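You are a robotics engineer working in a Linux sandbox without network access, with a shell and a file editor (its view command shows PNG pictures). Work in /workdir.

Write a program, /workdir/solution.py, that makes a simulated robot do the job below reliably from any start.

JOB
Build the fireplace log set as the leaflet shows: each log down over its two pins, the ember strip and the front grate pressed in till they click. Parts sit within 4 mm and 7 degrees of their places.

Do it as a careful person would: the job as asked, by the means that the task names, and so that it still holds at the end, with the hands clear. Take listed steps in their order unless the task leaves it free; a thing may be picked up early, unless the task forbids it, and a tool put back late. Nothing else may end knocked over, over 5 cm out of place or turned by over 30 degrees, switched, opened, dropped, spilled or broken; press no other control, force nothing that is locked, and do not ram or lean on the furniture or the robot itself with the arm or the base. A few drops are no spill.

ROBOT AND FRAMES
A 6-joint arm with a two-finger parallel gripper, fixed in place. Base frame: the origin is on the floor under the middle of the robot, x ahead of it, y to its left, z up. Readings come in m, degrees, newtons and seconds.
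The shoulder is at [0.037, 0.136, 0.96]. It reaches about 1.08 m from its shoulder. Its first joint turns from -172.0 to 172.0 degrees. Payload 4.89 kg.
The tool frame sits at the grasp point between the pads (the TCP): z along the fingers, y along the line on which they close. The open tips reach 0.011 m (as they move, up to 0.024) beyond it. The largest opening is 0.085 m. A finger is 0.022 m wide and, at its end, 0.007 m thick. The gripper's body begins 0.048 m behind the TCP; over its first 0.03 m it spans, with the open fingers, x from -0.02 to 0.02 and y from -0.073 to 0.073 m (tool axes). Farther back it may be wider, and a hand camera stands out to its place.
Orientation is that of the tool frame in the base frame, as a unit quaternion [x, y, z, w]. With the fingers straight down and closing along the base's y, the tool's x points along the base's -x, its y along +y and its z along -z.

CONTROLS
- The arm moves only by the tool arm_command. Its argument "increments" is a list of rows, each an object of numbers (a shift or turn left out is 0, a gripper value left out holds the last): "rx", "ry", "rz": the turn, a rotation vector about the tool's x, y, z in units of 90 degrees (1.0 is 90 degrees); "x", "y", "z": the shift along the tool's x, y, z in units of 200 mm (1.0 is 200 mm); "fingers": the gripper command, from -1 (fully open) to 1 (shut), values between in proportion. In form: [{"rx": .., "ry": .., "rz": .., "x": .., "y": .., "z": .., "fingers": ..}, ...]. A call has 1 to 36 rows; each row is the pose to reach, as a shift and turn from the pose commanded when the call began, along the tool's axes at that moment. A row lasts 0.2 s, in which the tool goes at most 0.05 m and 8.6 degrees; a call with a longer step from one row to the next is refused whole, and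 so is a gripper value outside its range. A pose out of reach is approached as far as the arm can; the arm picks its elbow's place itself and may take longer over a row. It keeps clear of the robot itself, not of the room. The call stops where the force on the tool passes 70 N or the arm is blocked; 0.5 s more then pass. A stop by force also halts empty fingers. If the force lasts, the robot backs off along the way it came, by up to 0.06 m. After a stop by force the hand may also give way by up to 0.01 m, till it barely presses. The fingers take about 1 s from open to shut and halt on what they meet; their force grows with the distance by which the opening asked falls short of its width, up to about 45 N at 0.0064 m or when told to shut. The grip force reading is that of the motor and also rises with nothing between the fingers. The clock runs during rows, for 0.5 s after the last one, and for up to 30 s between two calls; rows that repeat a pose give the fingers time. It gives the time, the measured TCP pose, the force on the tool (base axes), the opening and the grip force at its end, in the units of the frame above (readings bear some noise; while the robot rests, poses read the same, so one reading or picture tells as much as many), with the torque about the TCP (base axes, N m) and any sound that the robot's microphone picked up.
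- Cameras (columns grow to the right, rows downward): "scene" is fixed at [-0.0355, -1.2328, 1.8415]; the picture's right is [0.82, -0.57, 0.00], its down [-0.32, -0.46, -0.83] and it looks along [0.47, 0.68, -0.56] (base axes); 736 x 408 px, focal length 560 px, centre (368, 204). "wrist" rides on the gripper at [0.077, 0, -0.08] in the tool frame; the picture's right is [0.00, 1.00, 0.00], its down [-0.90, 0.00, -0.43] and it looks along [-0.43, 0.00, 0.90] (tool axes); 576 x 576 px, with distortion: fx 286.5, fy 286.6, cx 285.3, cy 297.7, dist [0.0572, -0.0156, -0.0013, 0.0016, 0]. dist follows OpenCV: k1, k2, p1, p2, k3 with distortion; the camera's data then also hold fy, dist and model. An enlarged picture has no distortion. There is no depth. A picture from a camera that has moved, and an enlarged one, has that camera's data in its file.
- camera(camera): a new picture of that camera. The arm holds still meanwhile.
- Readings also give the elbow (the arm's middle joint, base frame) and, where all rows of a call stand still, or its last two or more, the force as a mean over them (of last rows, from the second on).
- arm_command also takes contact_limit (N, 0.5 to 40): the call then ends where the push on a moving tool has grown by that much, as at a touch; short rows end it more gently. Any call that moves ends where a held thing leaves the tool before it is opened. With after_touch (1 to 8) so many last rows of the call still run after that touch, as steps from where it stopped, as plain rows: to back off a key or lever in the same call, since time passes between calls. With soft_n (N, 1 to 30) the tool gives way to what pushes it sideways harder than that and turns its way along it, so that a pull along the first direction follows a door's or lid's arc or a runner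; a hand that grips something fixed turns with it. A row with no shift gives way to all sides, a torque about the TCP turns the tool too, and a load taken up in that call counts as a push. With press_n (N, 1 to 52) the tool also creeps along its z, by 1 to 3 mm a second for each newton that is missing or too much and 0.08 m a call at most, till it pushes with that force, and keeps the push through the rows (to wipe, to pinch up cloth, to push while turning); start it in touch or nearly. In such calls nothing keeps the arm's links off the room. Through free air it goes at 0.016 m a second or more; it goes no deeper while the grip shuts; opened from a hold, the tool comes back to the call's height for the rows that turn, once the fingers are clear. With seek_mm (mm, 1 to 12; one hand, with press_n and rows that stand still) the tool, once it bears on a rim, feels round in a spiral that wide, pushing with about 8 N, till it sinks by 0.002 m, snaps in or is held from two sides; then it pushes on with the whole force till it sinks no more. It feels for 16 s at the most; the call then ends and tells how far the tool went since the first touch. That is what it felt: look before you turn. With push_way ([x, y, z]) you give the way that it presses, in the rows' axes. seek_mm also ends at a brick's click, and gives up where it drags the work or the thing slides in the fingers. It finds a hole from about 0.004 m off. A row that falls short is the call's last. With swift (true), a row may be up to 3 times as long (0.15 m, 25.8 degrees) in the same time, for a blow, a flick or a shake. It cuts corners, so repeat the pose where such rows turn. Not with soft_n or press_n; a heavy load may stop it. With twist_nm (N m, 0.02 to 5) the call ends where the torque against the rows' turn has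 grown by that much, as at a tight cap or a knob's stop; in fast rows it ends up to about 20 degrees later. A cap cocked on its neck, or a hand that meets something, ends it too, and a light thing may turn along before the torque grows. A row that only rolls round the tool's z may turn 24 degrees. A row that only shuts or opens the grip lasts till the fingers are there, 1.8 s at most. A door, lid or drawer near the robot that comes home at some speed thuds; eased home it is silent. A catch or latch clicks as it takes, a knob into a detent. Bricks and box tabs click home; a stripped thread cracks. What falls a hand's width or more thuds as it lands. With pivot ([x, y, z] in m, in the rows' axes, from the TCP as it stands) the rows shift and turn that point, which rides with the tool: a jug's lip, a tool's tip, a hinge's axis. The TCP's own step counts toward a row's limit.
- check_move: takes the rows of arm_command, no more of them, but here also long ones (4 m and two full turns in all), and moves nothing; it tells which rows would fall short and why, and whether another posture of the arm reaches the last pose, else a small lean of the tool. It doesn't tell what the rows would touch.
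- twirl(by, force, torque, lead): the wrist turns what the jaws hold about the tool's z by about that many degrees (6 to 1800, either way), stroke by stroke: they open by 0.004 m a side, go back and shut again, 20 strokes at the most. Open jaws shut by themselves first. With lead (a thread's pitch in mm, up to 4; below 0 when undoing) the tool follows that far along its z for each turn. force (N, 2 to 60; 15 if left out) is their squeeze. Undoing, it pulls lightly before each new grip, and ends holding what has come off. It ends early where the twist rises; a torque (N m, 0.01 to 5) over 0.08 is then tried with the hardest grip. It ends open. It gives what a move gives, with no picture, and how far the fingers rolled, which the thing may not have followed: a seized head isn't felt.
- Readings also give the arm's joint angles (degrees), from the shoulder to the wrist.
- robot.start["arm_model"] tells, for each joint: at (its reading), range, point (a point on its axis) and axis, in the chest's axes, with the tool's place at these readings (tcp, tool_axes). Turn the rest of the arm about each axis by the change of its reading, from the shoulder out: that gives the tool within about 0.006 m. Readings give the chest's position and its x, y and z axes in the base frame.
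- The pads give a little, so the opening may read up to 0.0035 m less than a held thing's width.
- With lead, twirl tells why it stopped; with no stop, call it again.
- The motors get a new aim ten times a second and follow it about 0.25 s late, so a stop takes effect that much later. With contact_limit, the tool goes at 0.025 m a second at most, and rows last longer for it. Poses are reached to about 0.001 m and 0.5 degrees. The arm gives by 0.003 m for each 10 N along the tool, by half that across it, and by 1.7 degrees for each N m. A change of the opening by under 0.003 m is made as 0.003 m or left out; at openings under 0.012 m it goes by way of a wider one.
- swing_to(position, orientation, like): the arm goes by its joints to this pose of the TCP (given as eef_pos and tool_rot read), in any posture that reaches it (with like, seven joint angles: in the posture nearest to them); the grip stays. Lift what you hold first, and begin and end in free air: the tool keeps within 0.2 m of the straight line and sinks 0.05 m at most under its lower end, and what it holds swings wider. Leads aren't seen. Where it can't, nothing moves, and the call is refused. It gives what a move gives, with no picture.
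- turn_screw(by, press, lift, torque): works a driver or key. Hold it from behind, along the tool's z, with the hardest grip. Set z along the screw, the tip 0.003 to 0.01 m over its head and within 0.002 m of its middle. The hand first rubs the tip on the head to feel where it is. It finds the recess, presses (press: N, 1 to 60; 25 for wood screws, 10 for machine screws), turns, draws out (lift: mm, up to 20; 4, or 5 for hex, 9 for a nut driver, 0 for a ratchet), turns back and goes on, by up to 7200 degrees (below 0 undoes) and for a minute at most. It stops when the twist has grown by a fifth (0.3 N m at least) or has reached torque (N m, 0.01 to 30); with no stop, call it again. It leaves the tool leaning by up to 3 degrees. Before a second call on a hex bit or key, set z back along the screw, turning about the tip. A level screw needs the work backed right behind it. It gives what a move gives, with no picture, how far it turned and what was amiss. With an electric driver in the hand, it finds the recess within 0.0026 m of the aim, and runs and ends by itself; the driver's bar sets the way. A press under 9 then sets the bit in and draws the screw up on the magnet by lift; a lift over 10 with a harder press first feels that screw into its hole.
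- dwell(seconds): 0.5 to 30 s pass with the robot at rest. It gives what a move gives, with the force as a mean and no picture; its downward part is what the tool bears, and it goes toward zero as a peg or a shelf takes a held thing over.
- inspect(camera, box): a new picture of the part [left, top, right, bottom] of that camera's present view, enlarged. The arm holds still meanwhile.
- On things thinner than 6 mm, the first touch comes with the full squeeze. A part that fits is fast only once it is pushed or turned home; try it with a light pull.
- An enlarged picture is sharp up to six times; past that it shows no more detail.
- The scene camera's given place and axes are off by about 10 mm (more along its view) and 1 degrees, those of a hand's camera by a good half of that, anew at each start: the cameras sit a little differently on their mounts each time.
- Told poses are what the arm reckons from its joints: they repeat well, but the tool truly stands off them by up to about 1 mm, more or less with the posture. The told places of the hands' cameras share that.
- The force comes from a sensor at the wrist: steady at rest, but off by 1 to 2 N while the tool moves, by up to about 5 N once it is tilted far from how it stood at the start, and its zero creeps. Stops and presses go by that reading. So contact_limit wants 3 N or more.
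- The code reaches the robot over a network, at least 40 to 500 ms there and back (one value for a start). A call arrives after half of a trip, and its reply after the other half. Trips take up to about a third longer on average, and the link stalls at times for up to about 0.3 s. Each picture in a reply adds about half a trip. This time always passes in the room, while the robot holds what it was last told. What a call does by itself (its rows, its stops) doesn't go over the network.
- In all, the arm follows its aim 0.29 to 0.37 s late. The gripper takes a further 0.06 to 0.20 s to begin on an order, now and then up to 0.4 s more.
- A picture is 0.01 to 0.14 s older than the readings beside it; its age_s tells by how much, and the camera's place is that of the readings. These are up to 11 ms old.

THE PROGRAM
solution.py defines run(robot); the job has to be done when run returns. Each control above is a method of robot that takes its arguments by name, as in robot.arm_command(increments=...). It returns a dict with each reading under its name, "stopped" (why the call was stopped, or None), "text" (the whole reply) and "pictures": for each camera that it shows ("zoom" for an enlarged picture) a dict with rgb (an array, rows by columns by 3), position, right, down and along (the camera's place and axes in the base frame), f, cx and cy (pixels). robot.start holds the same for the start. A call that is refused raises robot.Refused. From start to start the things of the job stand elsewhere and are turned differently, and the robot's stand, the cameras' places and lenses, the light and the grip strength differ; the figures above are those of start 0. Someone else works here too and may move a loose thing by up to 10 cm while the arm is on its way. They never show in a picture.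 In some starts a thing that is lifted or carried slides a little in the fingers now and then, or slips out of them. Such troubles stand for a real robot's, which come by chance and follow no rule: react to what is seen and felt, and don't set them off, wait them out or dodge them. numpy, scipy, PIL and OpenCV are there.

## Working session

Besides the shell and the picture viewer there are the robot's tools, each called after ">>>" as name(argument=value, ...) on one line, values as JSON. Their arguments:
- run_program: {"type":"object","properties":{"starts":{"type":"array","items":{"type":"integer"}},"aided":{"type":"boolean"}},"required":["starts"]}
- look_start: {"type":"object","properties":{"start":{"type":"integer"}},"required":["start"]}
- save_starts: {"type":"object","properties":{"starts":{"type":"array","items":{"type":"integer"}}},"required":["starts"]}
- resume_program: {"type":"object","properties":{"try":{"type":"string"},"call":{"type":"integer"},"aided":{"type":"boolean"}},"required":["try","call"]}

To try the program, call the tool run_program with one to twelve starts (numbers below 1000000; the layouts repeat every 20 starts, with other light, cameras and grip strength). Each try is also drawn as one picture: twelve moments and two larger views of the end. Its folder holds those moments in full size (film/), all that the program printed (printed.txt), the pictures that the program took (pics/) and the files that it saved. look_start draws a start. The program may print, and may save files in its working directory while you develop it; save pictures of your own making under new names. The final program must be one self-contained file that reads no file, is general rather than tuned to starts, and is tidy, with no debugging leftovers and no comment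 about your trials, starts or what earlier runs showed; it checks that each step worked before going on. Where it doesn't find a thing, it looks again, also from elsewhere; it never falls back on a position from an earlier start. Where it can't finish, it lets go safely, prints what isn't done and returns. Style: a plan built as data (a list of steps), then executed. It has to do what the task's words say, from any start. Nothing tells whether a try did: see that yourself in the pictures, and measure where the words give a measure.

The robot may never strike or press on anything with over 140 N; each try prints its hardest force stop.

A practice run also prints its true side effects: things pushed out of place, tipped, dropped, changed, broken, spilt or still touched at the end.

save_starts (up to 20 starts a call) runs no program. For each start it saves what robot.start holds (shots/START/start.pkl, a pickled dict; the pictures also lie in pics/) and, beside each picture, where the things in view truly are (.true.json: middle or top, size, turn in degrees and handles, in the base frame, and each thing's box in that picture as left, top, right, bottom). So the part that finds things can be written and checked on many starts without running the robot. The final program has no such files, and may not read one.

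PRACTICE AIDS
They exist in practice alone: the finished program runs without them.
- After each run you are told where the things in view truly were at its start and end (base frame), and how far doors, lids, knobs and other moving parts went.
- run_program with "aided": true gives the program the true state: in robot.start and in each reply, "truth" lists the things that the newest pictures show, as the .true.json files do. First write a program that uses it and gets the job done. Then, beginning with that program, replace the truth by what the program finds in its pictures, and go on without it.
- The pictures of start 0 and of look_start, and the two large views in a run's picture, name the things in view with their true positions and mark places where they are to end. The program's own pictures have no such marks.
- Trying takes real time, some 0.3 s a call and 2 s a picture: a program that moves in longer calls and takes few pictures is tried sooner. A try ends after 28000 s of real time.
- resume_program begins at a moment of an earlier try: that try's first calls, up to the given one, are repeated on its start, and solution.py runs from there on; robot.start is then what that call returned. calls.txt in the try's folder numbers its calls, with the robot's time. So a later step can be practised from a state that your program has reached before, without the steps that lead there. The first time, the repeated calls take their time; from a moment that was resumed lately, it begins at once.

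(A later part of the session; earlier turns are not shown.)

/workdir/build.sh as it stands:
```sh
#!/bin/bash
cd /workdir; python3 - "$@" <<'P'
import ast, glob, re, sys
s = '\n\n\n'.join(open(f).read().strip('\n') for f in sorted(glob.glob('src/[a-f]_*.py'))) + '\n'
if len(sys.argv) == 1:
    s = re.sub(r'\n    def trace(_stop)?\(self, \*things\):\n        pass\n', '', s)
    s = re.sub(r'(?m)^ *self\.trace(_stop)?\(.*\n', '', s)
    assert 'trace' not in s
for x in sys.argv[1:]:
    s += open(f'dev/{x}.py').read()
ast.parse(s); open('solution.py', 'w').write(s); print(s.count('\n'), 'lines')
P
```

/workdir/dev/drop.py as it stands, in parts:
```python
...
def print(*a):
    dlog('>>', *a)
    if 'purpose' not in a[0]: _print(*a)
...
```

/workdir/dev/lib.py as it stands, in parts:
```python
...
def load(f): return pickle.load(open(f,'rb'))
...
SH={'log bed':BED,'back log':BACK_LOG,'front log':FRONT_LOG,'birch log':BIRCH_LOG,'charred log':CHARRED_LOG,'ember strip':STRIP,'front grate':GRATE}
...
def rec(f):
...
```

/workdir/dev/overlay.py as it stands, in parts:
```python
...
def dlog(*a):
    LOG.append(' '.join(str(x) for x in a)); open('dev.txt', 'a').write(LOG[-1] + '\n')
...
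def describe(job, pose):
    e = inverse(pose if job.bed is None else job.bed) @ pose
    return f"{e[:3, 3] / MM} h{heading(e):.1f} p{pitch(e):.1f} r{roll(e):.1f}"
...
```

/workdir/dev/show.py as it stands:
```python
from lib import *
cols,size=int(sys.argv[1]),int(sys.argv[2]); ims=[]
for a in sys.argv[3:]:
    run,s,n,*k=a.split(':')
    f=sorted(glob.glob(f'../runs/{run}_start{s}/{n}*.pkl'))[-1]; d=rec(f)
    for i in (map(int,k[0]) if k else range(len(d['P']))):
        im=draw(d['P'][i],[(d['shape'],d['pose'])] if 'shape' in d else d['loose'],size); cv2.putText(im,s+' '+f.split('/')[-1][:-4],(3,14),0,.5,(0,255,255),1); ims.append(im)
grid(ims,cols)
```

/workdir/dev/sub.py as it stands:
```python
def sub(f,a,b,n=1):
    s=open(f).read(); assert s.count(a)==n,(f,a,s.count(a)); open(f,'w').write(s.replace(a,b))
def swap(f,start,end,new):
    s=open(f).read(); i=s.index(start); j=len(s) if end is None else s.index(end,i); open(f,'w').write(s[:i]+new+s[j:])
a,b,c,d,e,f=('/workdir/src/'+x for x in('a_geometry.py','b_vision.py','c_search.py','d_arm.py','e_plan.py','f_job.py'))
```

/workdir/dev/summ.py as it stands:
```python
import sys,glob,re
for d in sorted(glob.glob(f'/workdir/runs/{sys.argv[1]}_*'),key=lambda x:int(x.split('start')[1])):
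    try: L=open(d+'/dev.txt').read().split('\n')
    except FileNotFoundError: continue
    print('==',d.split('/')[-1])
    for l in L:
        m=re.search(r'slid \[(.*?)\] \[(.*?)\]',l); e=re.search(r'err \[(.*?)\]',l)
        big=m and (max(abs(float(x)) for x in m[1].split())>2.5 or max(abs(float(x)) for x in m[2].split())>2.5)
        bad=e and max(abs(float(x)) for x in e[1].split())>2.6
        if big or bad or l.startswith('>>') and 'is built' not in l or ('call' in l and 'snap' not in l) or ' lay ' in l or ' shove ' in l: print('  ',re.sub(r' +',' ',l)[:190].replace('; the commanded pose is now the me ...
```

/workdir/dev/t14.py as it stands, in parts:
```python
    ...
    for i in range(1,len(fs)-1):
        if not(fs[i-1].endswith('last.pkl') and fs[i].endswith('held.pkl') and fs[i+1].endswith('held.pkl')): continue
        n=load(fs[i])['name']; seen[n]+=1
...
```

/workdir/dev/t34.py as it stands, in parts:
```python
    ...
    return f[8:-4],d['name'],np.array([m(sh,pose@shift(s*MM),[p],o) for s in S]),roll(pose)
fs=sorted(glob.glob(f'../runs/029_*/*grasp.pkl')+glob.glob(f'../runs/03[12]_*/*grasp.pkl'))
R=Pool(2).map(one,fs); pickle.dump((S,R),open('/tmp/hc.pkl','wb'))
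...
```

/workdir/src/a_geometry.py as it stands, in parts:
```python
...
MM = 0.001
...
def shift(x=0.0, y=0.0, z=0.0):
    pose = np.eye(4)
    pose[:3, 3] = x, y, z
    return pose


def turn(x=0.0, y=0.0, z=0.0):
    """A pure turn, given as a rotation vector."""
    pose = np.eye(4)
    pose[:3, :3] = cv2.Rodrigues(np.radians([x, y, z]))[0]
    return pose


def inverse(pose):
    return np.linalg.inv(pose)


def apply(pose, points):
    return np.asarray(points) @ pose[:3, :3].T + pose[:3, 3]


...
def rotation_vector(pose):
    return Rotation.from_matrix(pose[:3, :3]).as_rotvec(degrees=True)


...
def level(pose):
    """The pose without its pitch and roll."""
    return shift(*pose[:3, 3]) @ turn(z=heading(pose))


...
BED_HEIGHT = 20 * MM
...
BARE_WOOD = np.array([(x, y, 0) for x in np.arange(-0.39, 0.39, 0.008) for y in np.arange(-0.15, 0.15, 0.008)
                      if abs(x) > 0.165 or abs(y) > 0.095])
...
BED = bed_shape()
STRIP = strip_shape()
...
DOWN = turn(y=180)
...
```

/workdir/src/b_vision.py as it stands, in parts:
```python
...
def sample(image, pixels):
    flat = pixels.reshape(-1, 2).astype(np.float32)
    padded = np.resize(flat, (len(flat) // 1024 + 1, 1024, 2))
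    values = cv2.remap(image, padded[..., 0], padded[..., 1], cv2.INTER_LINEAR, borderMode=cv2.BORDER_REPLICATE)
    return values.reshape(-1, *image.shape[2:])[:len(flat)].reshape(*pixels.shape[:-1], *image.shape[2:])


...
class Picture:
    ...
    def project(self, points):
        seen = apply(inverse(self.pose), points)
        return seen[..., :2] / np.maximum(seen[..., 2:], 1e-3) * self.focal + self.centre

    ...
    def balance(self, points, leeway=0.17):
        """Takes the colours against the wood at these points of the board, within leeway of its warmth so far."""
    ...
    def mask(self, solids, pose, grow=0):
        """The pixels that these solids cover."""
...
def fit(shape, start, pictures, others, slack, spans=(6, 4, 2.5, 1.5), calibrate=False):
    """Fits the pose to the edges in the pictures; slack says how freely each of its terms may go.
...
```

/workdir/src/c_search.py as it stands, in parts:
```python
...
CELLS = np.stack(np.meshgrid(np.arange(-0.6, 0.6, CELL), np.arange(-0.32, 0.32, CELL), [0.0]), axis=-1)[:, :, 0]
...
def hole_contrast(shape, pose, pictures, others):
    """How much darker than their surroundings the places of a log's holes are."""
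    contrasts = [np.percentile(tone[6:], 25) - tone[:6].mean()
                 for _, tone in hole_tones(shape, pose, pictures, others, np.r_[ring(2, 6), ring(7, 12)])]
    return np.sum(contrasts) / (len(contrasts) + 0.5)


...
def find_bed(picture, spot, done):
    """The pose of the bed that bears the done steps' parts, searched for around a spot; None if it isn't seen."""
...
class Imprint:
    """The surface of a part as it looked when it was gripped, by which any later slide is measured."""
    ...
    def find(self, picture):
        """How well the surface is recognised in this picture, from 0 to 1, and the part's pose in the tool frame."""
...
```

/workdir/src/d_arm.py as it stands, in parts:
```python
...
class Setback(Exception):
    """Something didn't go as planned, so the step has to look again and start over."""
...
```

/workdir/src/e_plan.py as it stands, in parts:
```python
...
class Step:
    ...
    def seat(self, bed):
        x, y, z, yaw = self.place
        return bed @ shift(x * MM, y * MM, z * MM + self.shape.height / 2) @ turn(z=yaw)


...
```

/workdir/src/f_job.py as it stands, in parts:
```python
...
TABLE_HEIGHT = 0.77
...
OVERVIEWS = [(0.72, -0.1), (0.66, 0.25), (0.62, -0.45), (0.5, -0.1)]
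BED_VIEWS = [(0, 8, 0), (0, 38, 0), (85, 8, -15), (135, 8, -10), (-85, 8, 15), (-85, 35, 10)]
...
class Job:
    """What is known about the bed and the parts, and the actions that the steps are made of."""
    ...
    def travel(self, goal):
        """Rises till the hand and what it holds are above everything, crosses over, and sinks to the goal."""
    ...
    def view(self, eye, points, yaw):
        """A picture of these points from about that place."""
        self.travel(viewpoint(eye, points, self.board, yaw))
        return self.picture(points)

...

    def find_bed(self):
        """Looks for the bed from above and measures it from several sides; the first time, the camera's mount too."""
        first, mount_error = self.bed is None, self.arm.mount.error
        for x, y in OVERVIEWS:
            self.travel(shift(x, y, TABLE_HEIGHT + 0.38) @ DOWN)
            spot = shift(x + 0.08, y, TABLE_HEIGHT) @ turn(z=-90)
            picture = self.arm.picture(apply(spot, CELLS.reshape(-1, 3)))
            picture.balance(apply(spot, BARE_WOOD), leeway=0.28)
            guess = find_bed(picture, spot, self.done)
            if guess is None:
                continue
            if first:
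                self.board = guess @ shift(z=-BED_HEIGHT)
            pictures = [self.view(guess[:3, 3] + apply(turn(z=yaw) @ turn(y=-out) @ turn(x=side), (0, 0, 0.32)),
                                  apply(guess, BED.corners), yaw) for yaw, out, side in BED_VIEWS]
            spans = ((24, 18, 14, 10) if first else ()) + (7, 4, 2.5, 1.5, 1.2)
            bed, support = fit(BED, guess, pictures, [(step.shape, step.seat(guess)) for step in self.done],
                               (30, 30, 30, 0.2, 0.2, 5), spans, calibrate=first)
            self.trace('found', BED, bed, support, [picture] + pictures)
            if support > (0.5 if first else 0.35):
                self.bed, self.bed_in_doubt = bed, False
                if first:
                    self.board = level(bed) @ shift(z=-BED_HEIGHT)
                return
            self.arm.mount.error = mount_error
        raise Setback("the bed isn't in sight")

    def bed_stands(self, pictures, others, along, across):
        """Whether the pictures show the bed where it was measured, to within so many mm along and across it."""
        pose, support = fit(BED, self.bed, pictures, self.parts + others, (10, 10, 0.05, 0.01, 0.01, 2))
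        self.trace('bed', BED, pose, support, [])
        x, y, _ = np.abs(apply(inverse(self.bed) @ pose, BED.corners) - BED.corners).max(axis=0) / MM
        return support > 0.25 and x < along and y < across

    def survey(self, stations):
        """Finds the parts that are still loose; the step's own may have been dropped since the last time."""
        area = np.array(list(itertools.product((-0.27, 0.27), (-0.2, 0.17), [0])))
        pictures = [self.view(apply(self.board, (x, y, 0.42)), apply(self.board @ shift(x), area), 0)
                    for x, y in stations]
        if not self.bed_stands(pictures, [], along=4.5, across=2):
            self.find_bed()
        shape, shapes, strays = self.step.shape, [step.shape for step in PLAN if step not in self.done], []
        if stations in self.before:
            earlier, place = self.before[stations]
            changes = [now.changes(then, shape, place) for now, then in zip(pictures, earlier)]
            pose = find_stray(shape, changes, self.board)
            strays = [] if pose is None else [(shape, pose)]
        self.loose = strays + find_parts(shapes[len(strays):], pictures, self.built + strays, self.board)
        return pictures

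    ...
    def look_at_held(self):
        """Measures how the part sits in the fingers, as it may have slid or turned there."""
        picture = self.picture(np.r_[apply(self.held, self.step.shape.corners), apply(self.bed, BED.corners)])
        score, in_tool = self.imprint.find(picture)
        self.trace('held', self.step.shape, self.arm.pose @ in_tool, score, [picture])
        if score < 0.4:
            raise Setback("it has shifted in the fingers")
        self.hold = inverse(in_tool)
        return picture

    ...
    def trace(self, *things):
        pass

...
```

```bash
cd /workdir/dev && python3 - <<'E'
from sub import *
swap(f,'    def find_bed(self):','    def bed_stands(','''    def bed_guesses(self):
        """Rough poses of the bed as seen from one place after another, and last the one measured before."""
        for x, y in OVERVIEWS:
            self.travel(shift(x, y, TABLE_HEIGHT + 0.38) @ DOWN)
            spot = shift(x + 0.08, y, TABLE_HEIGHT) @ turn(z=-90)
            picture = self.arm.picture(apply(spot, CELLS.reshape(-1, 3)))
            picture.balance(apply(spot, BARE_WOOD), leeway=0.28)
            guess = find_bed(picture, spot, self.done)
            if guess is not None:
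                yield guess
        if self.bed is not None:
            yield self.bed

    def measure_bed(self):
        """Finds the bed and measures it from several sides; the first time, the camera's mount too."""
        first, mount_error = self.bed is None, self.arm.mount.error
        for guess in self.bed_guesses():
            if first:
                self.board = guess @ shift(z=-BED_HEIGHT)
            pictures = [self.view(guess[:3, 3] + apply(turn(z=yaw) @ turn(y=-out) @ turn(x=side), (0, 0, 0.32)),
                                  apply(guess, BED.corners), yaw) for yaw, out, side in BED_VIEWS]
            spans = ((24, 18, 14, 10) if first else ()) + (7, 4, 2.5, 1.5, 1.2)
            bed, support = fit(BED, guess, pictures, [(step.shape, step.seat(guess)) for step in self.done],
                               (30, 30, 30, 0.2, 0.2, 5), spans, calibrate=first)
            self.trace('found', BED, bed, support, pictures)
            if support > (0.5 if first else 0.35):
                self.bed, self.bed_in_doubt = bed, False
                if first:
                    self.board = level(bed) @ shift(z=-BED_HEIGHT)
                return
            self.arm.mount.error = mount_error
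        raise Setback("the bed isn't in sight")

''')
sub(f,'self.find_bed()','self.measure_bed()',3)
E
cat > remeasure.py <<'E'

# practice only: measures the bed again after each step, without taking it over
_build = Job.build
def build(job, step):
    ok = _build(job, step)
    if ok and step.name in ('ember strip', 'left front log', 'right front log', 'charred log'):
        bed = job.bed; job.measure_bed(); dlog('>> remeasured', describe(type('J', (), dict(bed=bed)), job.bed)); job.bed = bed
    return ok
Job.build = build
E
python3 - <<'E'
import glob,re,collections,numpy as np
D=collections.defaultdict(list)
for run in sorted(glob.glob('../runs/029_*')+glob.glob('../runs/03[12]_*')):
    for l in open(run+'/dev.txt'):
        m=re.search(r's held (\w+ \w+) ([\d.]+) ',l)
        if m: D[m[1]].append(float(m[2]))
for k,v in D.items(): print(k,len(v),np.sort(v)[:8],np.median(v))
E
python3 show.py 4 450 032:236:087 032:236:089 032:236:092_held 032:234:217 && cd .. && ./build.sh overlay remeasure
```

```text
ember strip 70 [0.61 0.74 0.76 0.78 0.8  0.81 0.82 0.82] 0.89
back log 62 [0.31 0.46 0.57 0.58 0.58 0.58 0.59 0.59] 0.7
front log 135 [0.66 0.68 0.71 0.71 0.71 0.71 0.71 0.71] 0.91
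birch log 56 [0.78 0.79 0.8  0.81 0.83 0.83 0.83 0.84] 0.92
charred log 59 [0.72 0.84 0.85 0.86 0.86 0.86 0.87 0.87] 0.92
front grate 54 [0.63 0.65 0.66 0.73 0.74 0.78 0.78 0.78] 0.895
1675 lines
```

View /workdir/pics/m.png

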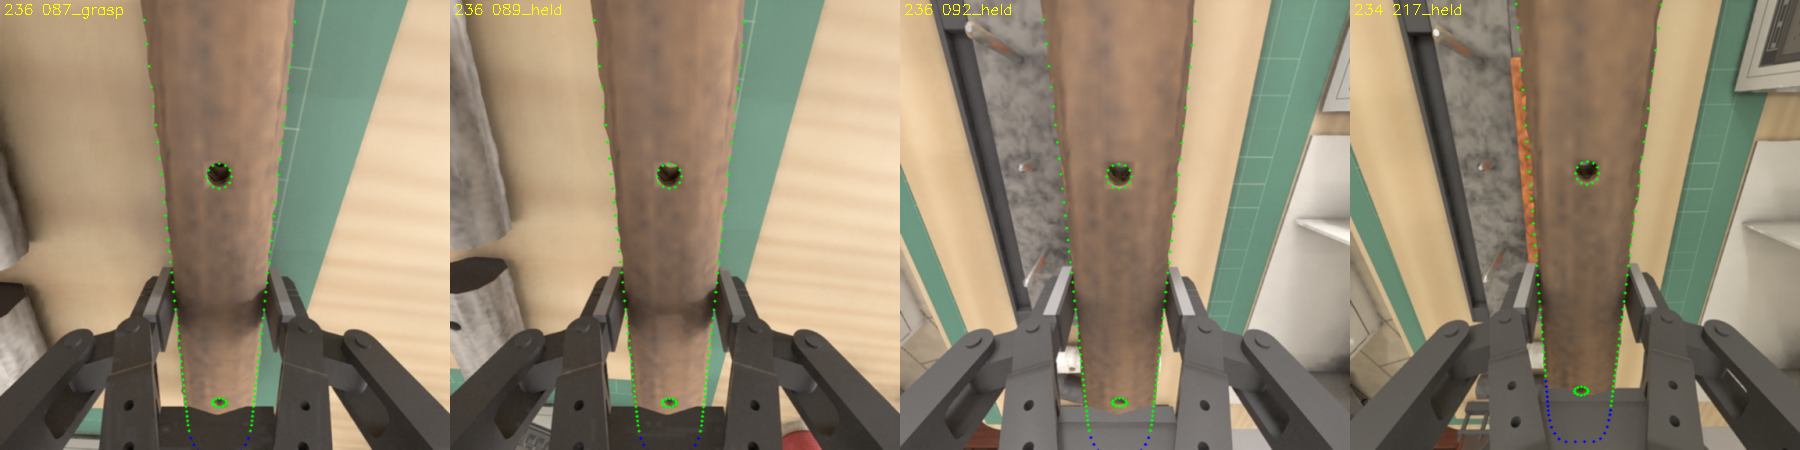

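```bash
cd /workdir/dev && cat > t37.py <<'E'
from lib import *
from multiprocessing import Pool
def one(g):
    d=rec(g); sh=d['shape']; p=d['P'][0]; run=g[:g.rindex('/')]
    later=[x for x in sorted(glob.glob(run+'/*.pkl')) if x>g]; hs=[]
    for x in later:
        if not x.endswith('held.pkl'): break
        hs.append(x)
    out=[]
    if not hs: return out
    h=rec(hs[-1]); q=h['P'][0]; row=[]
    for rim in (0,3):
        im=Imprint(sh,d['pose'],p)
        if rim:
            inner=cv2.erode(p.mask(sh.solids,d['pose']).astype(np.uint8),np.ones((2*round(rim*MM*p.focal/.12)+1,)*2,np.uint8)).astype(np.float32)
            keep=sample(inner,p.project(apply(d['pose'],im.points)))>.5
            im.points=im.points[keep]; im.patterns=[x[keep] for x in im.patterns]
        s,t=im.find(q); e=inverse(im.in_tool)@t; row.append((round(s,2),(e[:3,3]*1e3).round(1).tolist(),rotation_vector(e).round(1).tolist()))
    return [(hs[-1][8:-9],d['name'],row)]
gs=[g for g in sorted(glob.glob('../runs/029_*/*grasp.pkl')+glob.glob('../runs/032_*/*grasp.pkl')) if 'log' in load(g)['name']]
R=sum(Pool(2).map(one,gs),[])
for name in SH:
    rs=[r for r in R if r[1]==name]
    if rs: print(name,[np.percentile([r[2][k][0] for r in rs],[0,10,50]) for k in (0,1)])
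for r in R:
    if any(np.abs(x[1]+x[2]).max()>0 for x in r[2]): print(r)
E
time python3 t37.py
```

```text
back log [array([0.31, 0.57, 0.65]), array([0.56, 0.61, 0.66])]
front log [array([0.66, 0.71, 0.78]), array([0.84, 0.92, 0.95])]
birch log [array([0.78, 0.83, 0.86]), array([0.83, 0.93, 0.96])]
charred log [array([0.84, 0.86, 0.87]), array([0.88, 0.9 , 0.93])]
('029_start200/101', 'back log', [(np.float64(0.61), [-0.1, -0.0, -5.5], [0.4, -0.1, 0.0]), (np.float64(0.66), [0.3, -0.0, -2.7], [0.5, -2.1, 0.0])])
('029_start200/206', 'birch log', [(np.float64(0.78), [-0.2, 0.0, -1.2], [-0.3, -1.8, -0.0]), (np.float64(0.83), [-0.1, 0.0, -1.5], [-0.4, -2.2, -0.0])])
('029_start207/213', 'front log', [(np.float64(0.83), [0.0, 0.0, -2.8], [0.3, -0.2, 0.0]), (np.float64(0.97), [-0.1, 0.0, -2.5], [0.2, -0.0, 0.0])])
('029_start219/116', 'back log', [(np.float64(0.63), [-0.2, -0.0, -5.6], [0.1, -0.1, 0.0]), (np.float64(0.68), [-0.9, -0.0, -4.6], [0.2, 0.7, -0.0])])
('029_start219/254', 'charred log', [(np.float64(0.87), [0.3, -0.0, -1.5], [-1.1, -0.5, -0.0]), (np.float64(0.9), [0.3, -0.0, -1.4], [-1.1, -0.5, -0.0])])
('032_start221/148', 'front log', [(np.float64(0.74), [0.3, 0.0, -4.5], [0.9, -0.5, 0.0]), (np.float64(0.96), [-0.1, 0.0, -4.2], [0.9, 0.2, -0.0])])
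('032_start221/219', 'birch log', [(np.float64(0.86), [0.3, -0.0, -1.9], [-0.2, -0.5, -0.0]), (np.float64(0.97), [-0.2, -0.0, -1.2], [-0.2, 0.0, 0.0])])
('032_start222/083', 'back log', [(np.float64(0.59), [0.4, -0.0, -10.4], [-0.4, -0.4, -0.0]), (np.float64(0.67), [0.0, -0.0, -9.7], [-0.3, 0.2, 0.0])])
('032_start222/118', 'front log', [(np.float64(0.74), [0.1, 0.0, -5.4], [-0.8, -0.1, -0.0]), (np.float64(0.94), [0.0, 0.0, -5.2], [-0.8, -0.0, -0.0])])
('032_start225/081', 'back log', [(np.float64(0.66), [0.9, -0.0, -3.7], [0.4, -2.3, 0.0]), (np.float64(0.69), [0.3, -0.0, -2.6], [0.1, -1.9, 0.0])])
('032_start225/210', 'birch log', [(np.float64(0.91), [-0.2, -0.0, -1.2], [-0.2, 0.1, -0.0]), (np.float64(0.98), [-0.1, -0.0, -1.3], [-0.2, -0.0, 0.0])])
('032_start228/124', 'front log', [(np.float64(0.88), [0.2, 0.0, -6.0], [0.8, 0.1, -0.0]), (np.float64(0.97), [0.1, 0.0, -5.8], [0.8, 0.2, -0.0])])
('032_start230/090', 'back log', [(np.float64(0.58), [-0.0, 0.0, 0.0], [0.0, -0.0, -0.0]), (np.float64(0.66), [-0.8, -0.0, 0.6], [0.7, 0.4, -0.0])])
('032_start231/091', 'back log', [(np.float64(0.59), [0.0, 0.0, 0.0], [-0.0, 0.0, 0.0]), (np.float64(0.65), [-1.2, 0.0, 1.3], [1.2, 0.7, -0.0])])
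('032_start231/161', 'front log', [(np.float64(0.74), [0.3, 0.0, -5.7], [0.3, -0.1, -0.0]), (np.float64(0.96), [-0.0, 0.0, -5.1], [0.4, 0.1, -0.0])])
('032_start231/196', 'birch log', [(np.float64(0.9), [0.3, 0.0, -1.8], [-0.0, -0.3, -0.0]), (np.float64(0.95), [-0.1, 0.0, -1.5], [0.1, -0.0, -0.0])])
('032_start237/088', 'back log', [(np.float64(0.65), [-0.6, 0.0, 0.3], [0.2, 0.3, -0.0]), (np.float64(0.61), [-0.9, 0.0, 1.2], [0.1, 0.9, -0.0])])
('032_start237/202', 'front log', [(np.float64(0.66), [0.4, -0.0, -2.5], [-0.2, 8.1, -0.0]), (np.float64(0.92), [0.4, -0.0, -2.4], [-0.3, 8.2, -0.0])])
('032_start237/263', 'front log', [(np.float64(0.71), [0.6, -0.0, 0.2], [0.3, 2.1, -0.0]), (np.float64(0.94), [0.6, -0.0, 0.2], [0.3, 2.2, -0.0])])
('032_start238/091', 'back log', [(np.float64(0.64), [-0.0, -0.0, 0.0], [-0.0, -0.0, 0.0]), (np.float64(0.69), [-0.4, 0.0, 0.2], [0.1, -0.1, 0.0])])
real	1m51.511s
user	3m28.108s
sys	0m1.036s
```

```bash
cd /workdir/dev && python3 - <<'E'
from sub import *
sub(f,'''        if score < 0.4:
''','''        if score < 0.4 and hole_contrast(self.step.shape, self.arm.pose @ in_tool, [picture], []) < 0.5:
''')
E
python3 - <<'E'
from lib import *
d=rec('../runs/032_start236/092_held.pkl'); print(hole_contrast(d['shape'],d['pose'],d['P'],[]), hole_contrast(STRIP,d['pose'],d['P'],[]))
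E
cd .. && ./build.sh overlay remeasure
```

```text
0.5687052 0.0
1675 lines
```

>>> run_program(starts=[234,237,212,221], aided=true)

```text
start 234: the program ran to its end; ended at 817 s after 386 calls; force stops 0; side effects: none; picture: runs/033_start234/film.png
truly, at the start (base frame, m): log bed middle [0.82, -0.11, 0.79], turned -91.0 degrees; back log middle [0.826, 0.277, 0.77], turned 171.0 degrees; front log middle [0.751, 0.156, 0.77], turned -1.0 degrees; front log middle [0.905, 0.143, 0.77], turned -1.0 degrees; birch log middle [0.846, -0.326, 0.764], turned -1.0 degrees; charred log middle [0.785, -0.395, 0.764], turned -1.0 degrees; ember strip middle [0.699, -0.108, 0.763], turned -91.0 degrees; front grate middle [0.814, -0.465, 0.776], turned -1.0 degrees
truly, at the end (base frame, m): log bed middle [0.821, -0.11, 0.79], turned -91.0 degrees; back log middle [0.868, -0.121, 0.79], turned 88.0 degrees; front log middle [0.794, -0.185, 0.79], turned -91.0 degrees; front log middle [0.798, -0.036, 0.79], turned -90.0 degrees; birch log middle [0.835, -0.028, 0.824], turned -38.0 degrees; charred log middle [0.831, -0.168, 0.824], turned -27.0 degrees; ember strip middle [0.831, -0.111, 0.774], turned -91.0 degrees; front grate middle [0.758, -0.109, 0.787], turned -91.0 degrees
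The log set is built.

start 237: the program ran to its end; ended at 722 s after 392 calls; force stops 0; side effects: none; picture: runs/033_start237/film.png
truly, at the start (base frame, m): log bed middle [0.719, -0.065, 0.79], turned -86.0 degrees; back log middle [0.696, 0.284, 0.77], turned 4.0 degrees; front log middle [0.627, 0.194, 0.77], turned 4.0 degrees; front log middle [0.782, 0.195, 0.77], turned 4.0 degrees; birch log middle [0.763, -0.278, 0.764], turned 4.0 degrees; charred log middle [0.708, -0.351, 0.764], turned 4.0 degrees; ember strip middle [0.598, -0.073, 0.763], turned -86.0 degrees; front grate middle [0.743, -0.419, 0.776], turned 4.0 degrees; plywood board middle [0.719, -0.065, 0.746], turned -86.0 degrees
truly, at the end (base frame, m): log bed middle [0.72, -0.065, 0.79], turned -86.0 degrees; back log middle [0.769, -0.072, 0.79], turned -86.0 degrees; front log middle [0.7, -0.142, 0.79], turned 93.0 degrees; front log middle [0.691, 0.008, 0.79], turned -85.0 degrees; birch log middle [0.726, 0.018, 0.824], turned -33.0 degrees; charred log middle [0.736, -0.122, 0.824], turned -22.0 degrees; ember strip middle [0.73, -0.065, 0.774], turned -86.0 degrees; front grate middle [0.657, -0.07, 0.787], turned -86.0 degrees; plywood board middle [0.719, -0.065, 0.746], turned -86.0 degrees
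The log set is built.

start 212: the program ran to its end; ended at 926 s after 434 calls; force stops 0; side effects: none; picture: runs/033_start212/film.png
truly, at the start (base frame, m): log bed middle [0.831, -0.172, 0.79], turned -87.0 degrees; back log middle [0.814, 0.177, 0.77], turned 3.0 degrees; front log middle [0.743, 0.089, 0.77], turned 3.0 degrees; front log middle [0.899, 0.086, 0.77], turned 3.0 degrees; birch log middle [0.871, -0.386, 0.764], turned 3.0 degrees; charred log middle [0.815, -0.459, 0.764], turned 3.0 degrees; ember strip middle [0.726, -0.169, 0.76], turned -86.0 degrees; front grate middle [0.848, -0.527, 0.776], turned 3.0 degrees
truly, at the end (base frame, m): log bed middle [0.831, -0.173, 0.79], turned -87.0 degrees; back log middle [0.88, -0.18, 0.79], turned -87.0 degrees; front log middle [0.804, -0.099, 0.79], turned -86.0 degrees; front log middle [0.81, -0.248, 0.79], turned -87.0 degrees; birch log middle [0.838, -0.089, 0.824], turned -34.0 degrees; charred log middle [0.846, -0.229, 0.824], turned -23.0 degrees; ember strip middle [0.841, -0.172, 0.774], turned 93.0 degrees; front grate middle [0.768, -0.176, 0.787], turned -87.0 degrees
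right front log: it was moved
The log set is built.

start 221: the program ran to its end; ended at 768 s after 386 calls; force stops 0; side effects: none; picture: runs/033_start221/film.png
truly, at the start (base frame, m): log bed middle [0.826, -0.108, 0.79], turned -90.0 degrees; back log middle [0.829, 0.242, 0.77], turned 0.0 degrees; front log middle [0.753, 0.158, 0.77], turned 0.0 degrees; front log middle [0.908, 0.147, 0.77], turned 0.0 degrees; birch log middle [0.854, -0.323, 0.764], turned 0.0 degrees; charred log middle [0.778, -0.399, 0.764], turned 160.0 degrees; ember strip middle [0.704, -0.107, 0.763], turned -90.0 degrees; front grate middle [0.823, -0.463, 0.776], turned 0.0 degrees
truly, at the end (base frame, m): log bed middle [0.827, -0.108, 0.79], turned -90.0 degrees; back log middle [0.874, -0.118, 0.79], turned -90.0 degrees; front log middle [0.802, -0.182, 0.79], turned -91.0 degrees; front log middle [0.803, -0.032, 0.79], turned -89.0 degrees; birch log middle [0.839, -0.026, 0.824], turned -38.0 degrees; charred log middle [0.837, -0.166, 0.824], turned 154.0 degrees; ember strip middle [0.837, -0.108, 0.774], turned -90.0 degrees; front grate middle [0.764, -0.107, 0.787], turned -90.0 degrees
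The log set is built.
```

```bash
cd /workdir && python3 dev/summ.py 033 | cut -c1-170; grep -h "found" runs/033_*/dev.txt | cut -c1-130; for s in 234 237 212 221; do grep -c "  left " runs/033_start$s/dev.txt; done
```

```text
== 033_start212
   45 93s lay ember strip 0.00 [ -20. -130. -6.4] h180.0 p-0.0 r28.0 
   >> remeasured [-0. 0.2 0.2] h0.0 p0.0 r-0.0
   >> remeasured [ 0.1 0. -0.2] h0.0 p0.0 r-0.0
   229 499s last front log 0.14 [-256.1 81.1 0.4] h90.0 p0.0 r-0.4 | err [ 21.3 -57.4 0.1] -5.1 tilt 0
   >> right front log: it was moved
   >> remeasured [ 0.1 0.3 -0.1] h0.0 p0.0 r-0.0
   >> remeasured [-0.1 0.2 -0.1] h0.0 p0.0 r-0.0
== 033_start221
   45 88s held ember strip 0.90 [ 0.7 -121.6 15.3] h0.1 p2.8 r-0.7 slid [-0. 0.1 -3.9] [-0.7 2.6 0.1] w20.0 | err [ 0.8 -0.1 -1. ] 0.5 tilt 3
   >> remeasured [0.1 0.1 0.2] h0.0 p-0.0 r-0.0
   114 224s held back log 0.62 [ 9.2 48. 92.5] h0.2 p0.1 r0.2 slid [-0.4 0. -8.7] [0.3 0. 0. ] w48.4 | err [ 0.3 -0.2 -0.9] -0.3 tilt 0
   >> remeasured [0. 0.2 0.1] h0.0 p-0.0 r0.0
   208 419s held front log 0.81 [ 75.8 -22.9 93.7] h0.4 p-0.5 r-0.1 slid [ 0.2 -0. -6.6] [ 0.2 -0.2 0. ] w44.4 | err [-0.3 -0. -0.7] -0.2 tilt 0
   >> remeasured [0.1 0.2 0.3] h0.0 p-0.0 r0.0
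   >> remeasured [0.1 0.1 0.2] h0.0 p-0.0 r0.0
== 033_start234
   >> remeasured [ 0. 0.1 -0.2] h-0.0 p-0.0 r-0.0
   >> remeasured [ 0. 0.2 -0.3] h-0.0 p-0.0 r-0.1
   >> remeasured [-0.1 0.3 0. ] h-0.1 p-0.0 r-0.0
   >> remeasured [-0.2 0.3 -0.2] h-0.0 p-0.0 r-0.0
== 033_start237
   >> remeasured [ 0.1 -0. -0.5] h-0.0 p-0.0 r-0.0
   151 277s held front log 0.95 [-254.9 79.4 20.4] h90.1 p0.5 r-1.5 slid [ 0. 0. -9.2] [-0.8 0.5 0. ] w44.3 | err [ 0.7 0.1 -0.2] 0.8 tilt 1
   >> remeasured [ 0.2 0.1 -0.3] h-0.0 p0.0 r-0.0
   213 394s held front log 0.81 [ 75.5 -23.5 97.6] h0.2 p-0.5 r0.1 slid [ 0.1 -0. -3.5] [ 0.1 -0.3 0. ] w44.3 | err [ 0.3 -0.3 0.2] -0.1 tilt 1
   >> remeasured [-0. 0.1 -0.4] h-0.0 p0.0 r-0.0
   >> remeasured [-0. 0.2 -0.5] h-0.0 p0.0 r-0.0
   364 668s held front grate 0.84 [ -0.8 -108.4 24.6] h0.2 p3.0 r-0.2 slid [-1.3 -0. -3.2] [-0.3 3.1 -0. ] w6.3 | err [ 0.8 -0.5 0.7] -0.1 tilt 3
24 46s found log bed 0.78 [0. 0. 0.] h-0.0 p-0.0 r0.0  | err [ 0.2 -0.3 -0.2] -0.1 tilt 0
121 258s found log bed 0.73 [-0.   0.2  0.2] h0.0 p0.0 r-0.0  | err [ 0.4 -0.2 -0. ] -0.1 tilt 0
215 469s found log bed 0.72 [ 0.1  0.  -0.2] h0.0 p0.0 r-0.0  | err [ 0.3 -0.4 -0.4] -0.1 tilt 0
292 633s found log bed 0.70 [ 0.1  0.3 -0.1] h0.0 p0.0 r-0.0  | err [ 0.5 -0.4 -0.4] -0.1 tilt 0
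382 818s found log bed 0.74 [-0.1  0.2 -0.1] h0.0 p0.0 r-0.0  | err [ 0.4 -0.1 -0.3] -0.1 tilt 0
24 43s found log bed 0.74 [0. 0. 0.] h0.0 p0.0 r0.0  | err [ 0.4  0.5 -0.4] -0.6 tilt 0
90 171s found log bed 0.68 [0.1 0.1 0.2] h0.0 p-0.0 r-0.0  | err [ 0.6  0.5 -0.2] -0.5 tilt 0
184 370s found log bed 0.69 [0.  0.2 0.1] h0.0 p-0.0 r0.0  | err [ 0.6  0.5 -0.3] -0.6 tilt 0
243 490s found log bed 0.67 [0.1 0.2 0.3] h0.0 p-0.0 r0.0  | err [ 0.6  0.4 -0.1] -0.6 tilt 0
333 662s found log bed 0.70 [0.1 0.1 0.2] h0.0 p-0.0 r0.0  | err [ 0.5  0.4 -0.2] -0.6 tilt 0
24 46s found log bed 0.82 [0. 0. 0.] h-0.0 p-0.0 r0.0  | err [ 0.5 -0.   0.3] -0.3 tilt 0
90 184s found log bed 0.79 [ 0.   0.1 -0.2] h-0.0 p-0.0 r-0.0  | err [-0.3 -0.   0.1] -0.3 tilt 0
184 394s found log bed 0.77 [ 0.   0.2 -0.3] h-0.0 p-0.0 r-0.1  | err [-0.3 -0.1  0. ] -0.3 tilt 0
243 520s found log bed 0.76 [-0.1  0.3  0. ] h-0.1 p-0.0 r-0.0  | err [-0.2  0.1  0.3] -0.3 tilt 0
333 707s found log bed 0.79 [-0.2  0.3 -0.2] h-0.0 p-0.0 r-0.0  | err [-0.2  0.2  0.1] -0.3 tilt 0
24 39s found log bed 0.75 [0. 0. 0.] h-0.0 p0.0 r0.0  | err [ 0.9 -0.4  0.6] -0.3 tilt 0
95 165s found log bed 0.69 [ 0.1 -0.  -0.5] h-0.0 p-0.0 r-0.0  | err [ 0.9 -0.5  0.1] -0.3 tilt 0
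189 350s found log bed 0.69 [ 0.2  0.1 -0.3] h-0.0 p0.0 r-0.0  | err [ 0.  -0.6  0.2] -0.3 tilt 0
249 466s found log bed 0.69 [-0.   0.1 -0.4] h-0.0 p0.0 r-0.0  | err [-0.  -0.4  0.2] -0.3 tilt 0
339 624s found log bed 0.71 [-0.   0.2 -0.5] h-0.0 p0.0 r-0.0  | err [ 0.  -0.4  0.1] -0.3 tilt 0
17
20
19
18
```

```bash
cd /workdir && ls && wc -l src/*.py && cat build.sh && ./build.sh && awk 'length>120' solution.py | head && wc -l solution.py
```

```text
build.sh
dev
pics
runs
shots
solution.py
src
src_ctx3
src_ctx4
src_ctx5
start0
  253 src/a_geometry.py
  221 src/b_vision.py
  269 src/c_search.py
  122 src/d_arm.py
  270 src/e_plan.py
  461 src/f_job.py
 1596 total
#!/bin/bash
cd /workdir; python3 - "$@" <<'P'
import ast, glob, re, sys
s = '\n\n\n'.join(open(f).read().strip('\n') for f in sorted(glob.glob('src/[a-f]_*.py'))) + '\n'
if len(sys.argv) == 1:
    s = re.sub(r'\n    def trace(_stop)?\(self, \*things\):\n        pass\n', '', s)
    s = re.sub(r'(?m)^ *self\.trace(_stop)?\(.*\n', '', s)
    assert 'trace' not in s
for x in sys.argv[1:]:
    s += open(f'dev/{x}.py').read()
ast.parse(s); open('solution.py', 'w').write(s); print(s.count('\n'), 'lines')
P
1586 lines
1586 solution.py
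```

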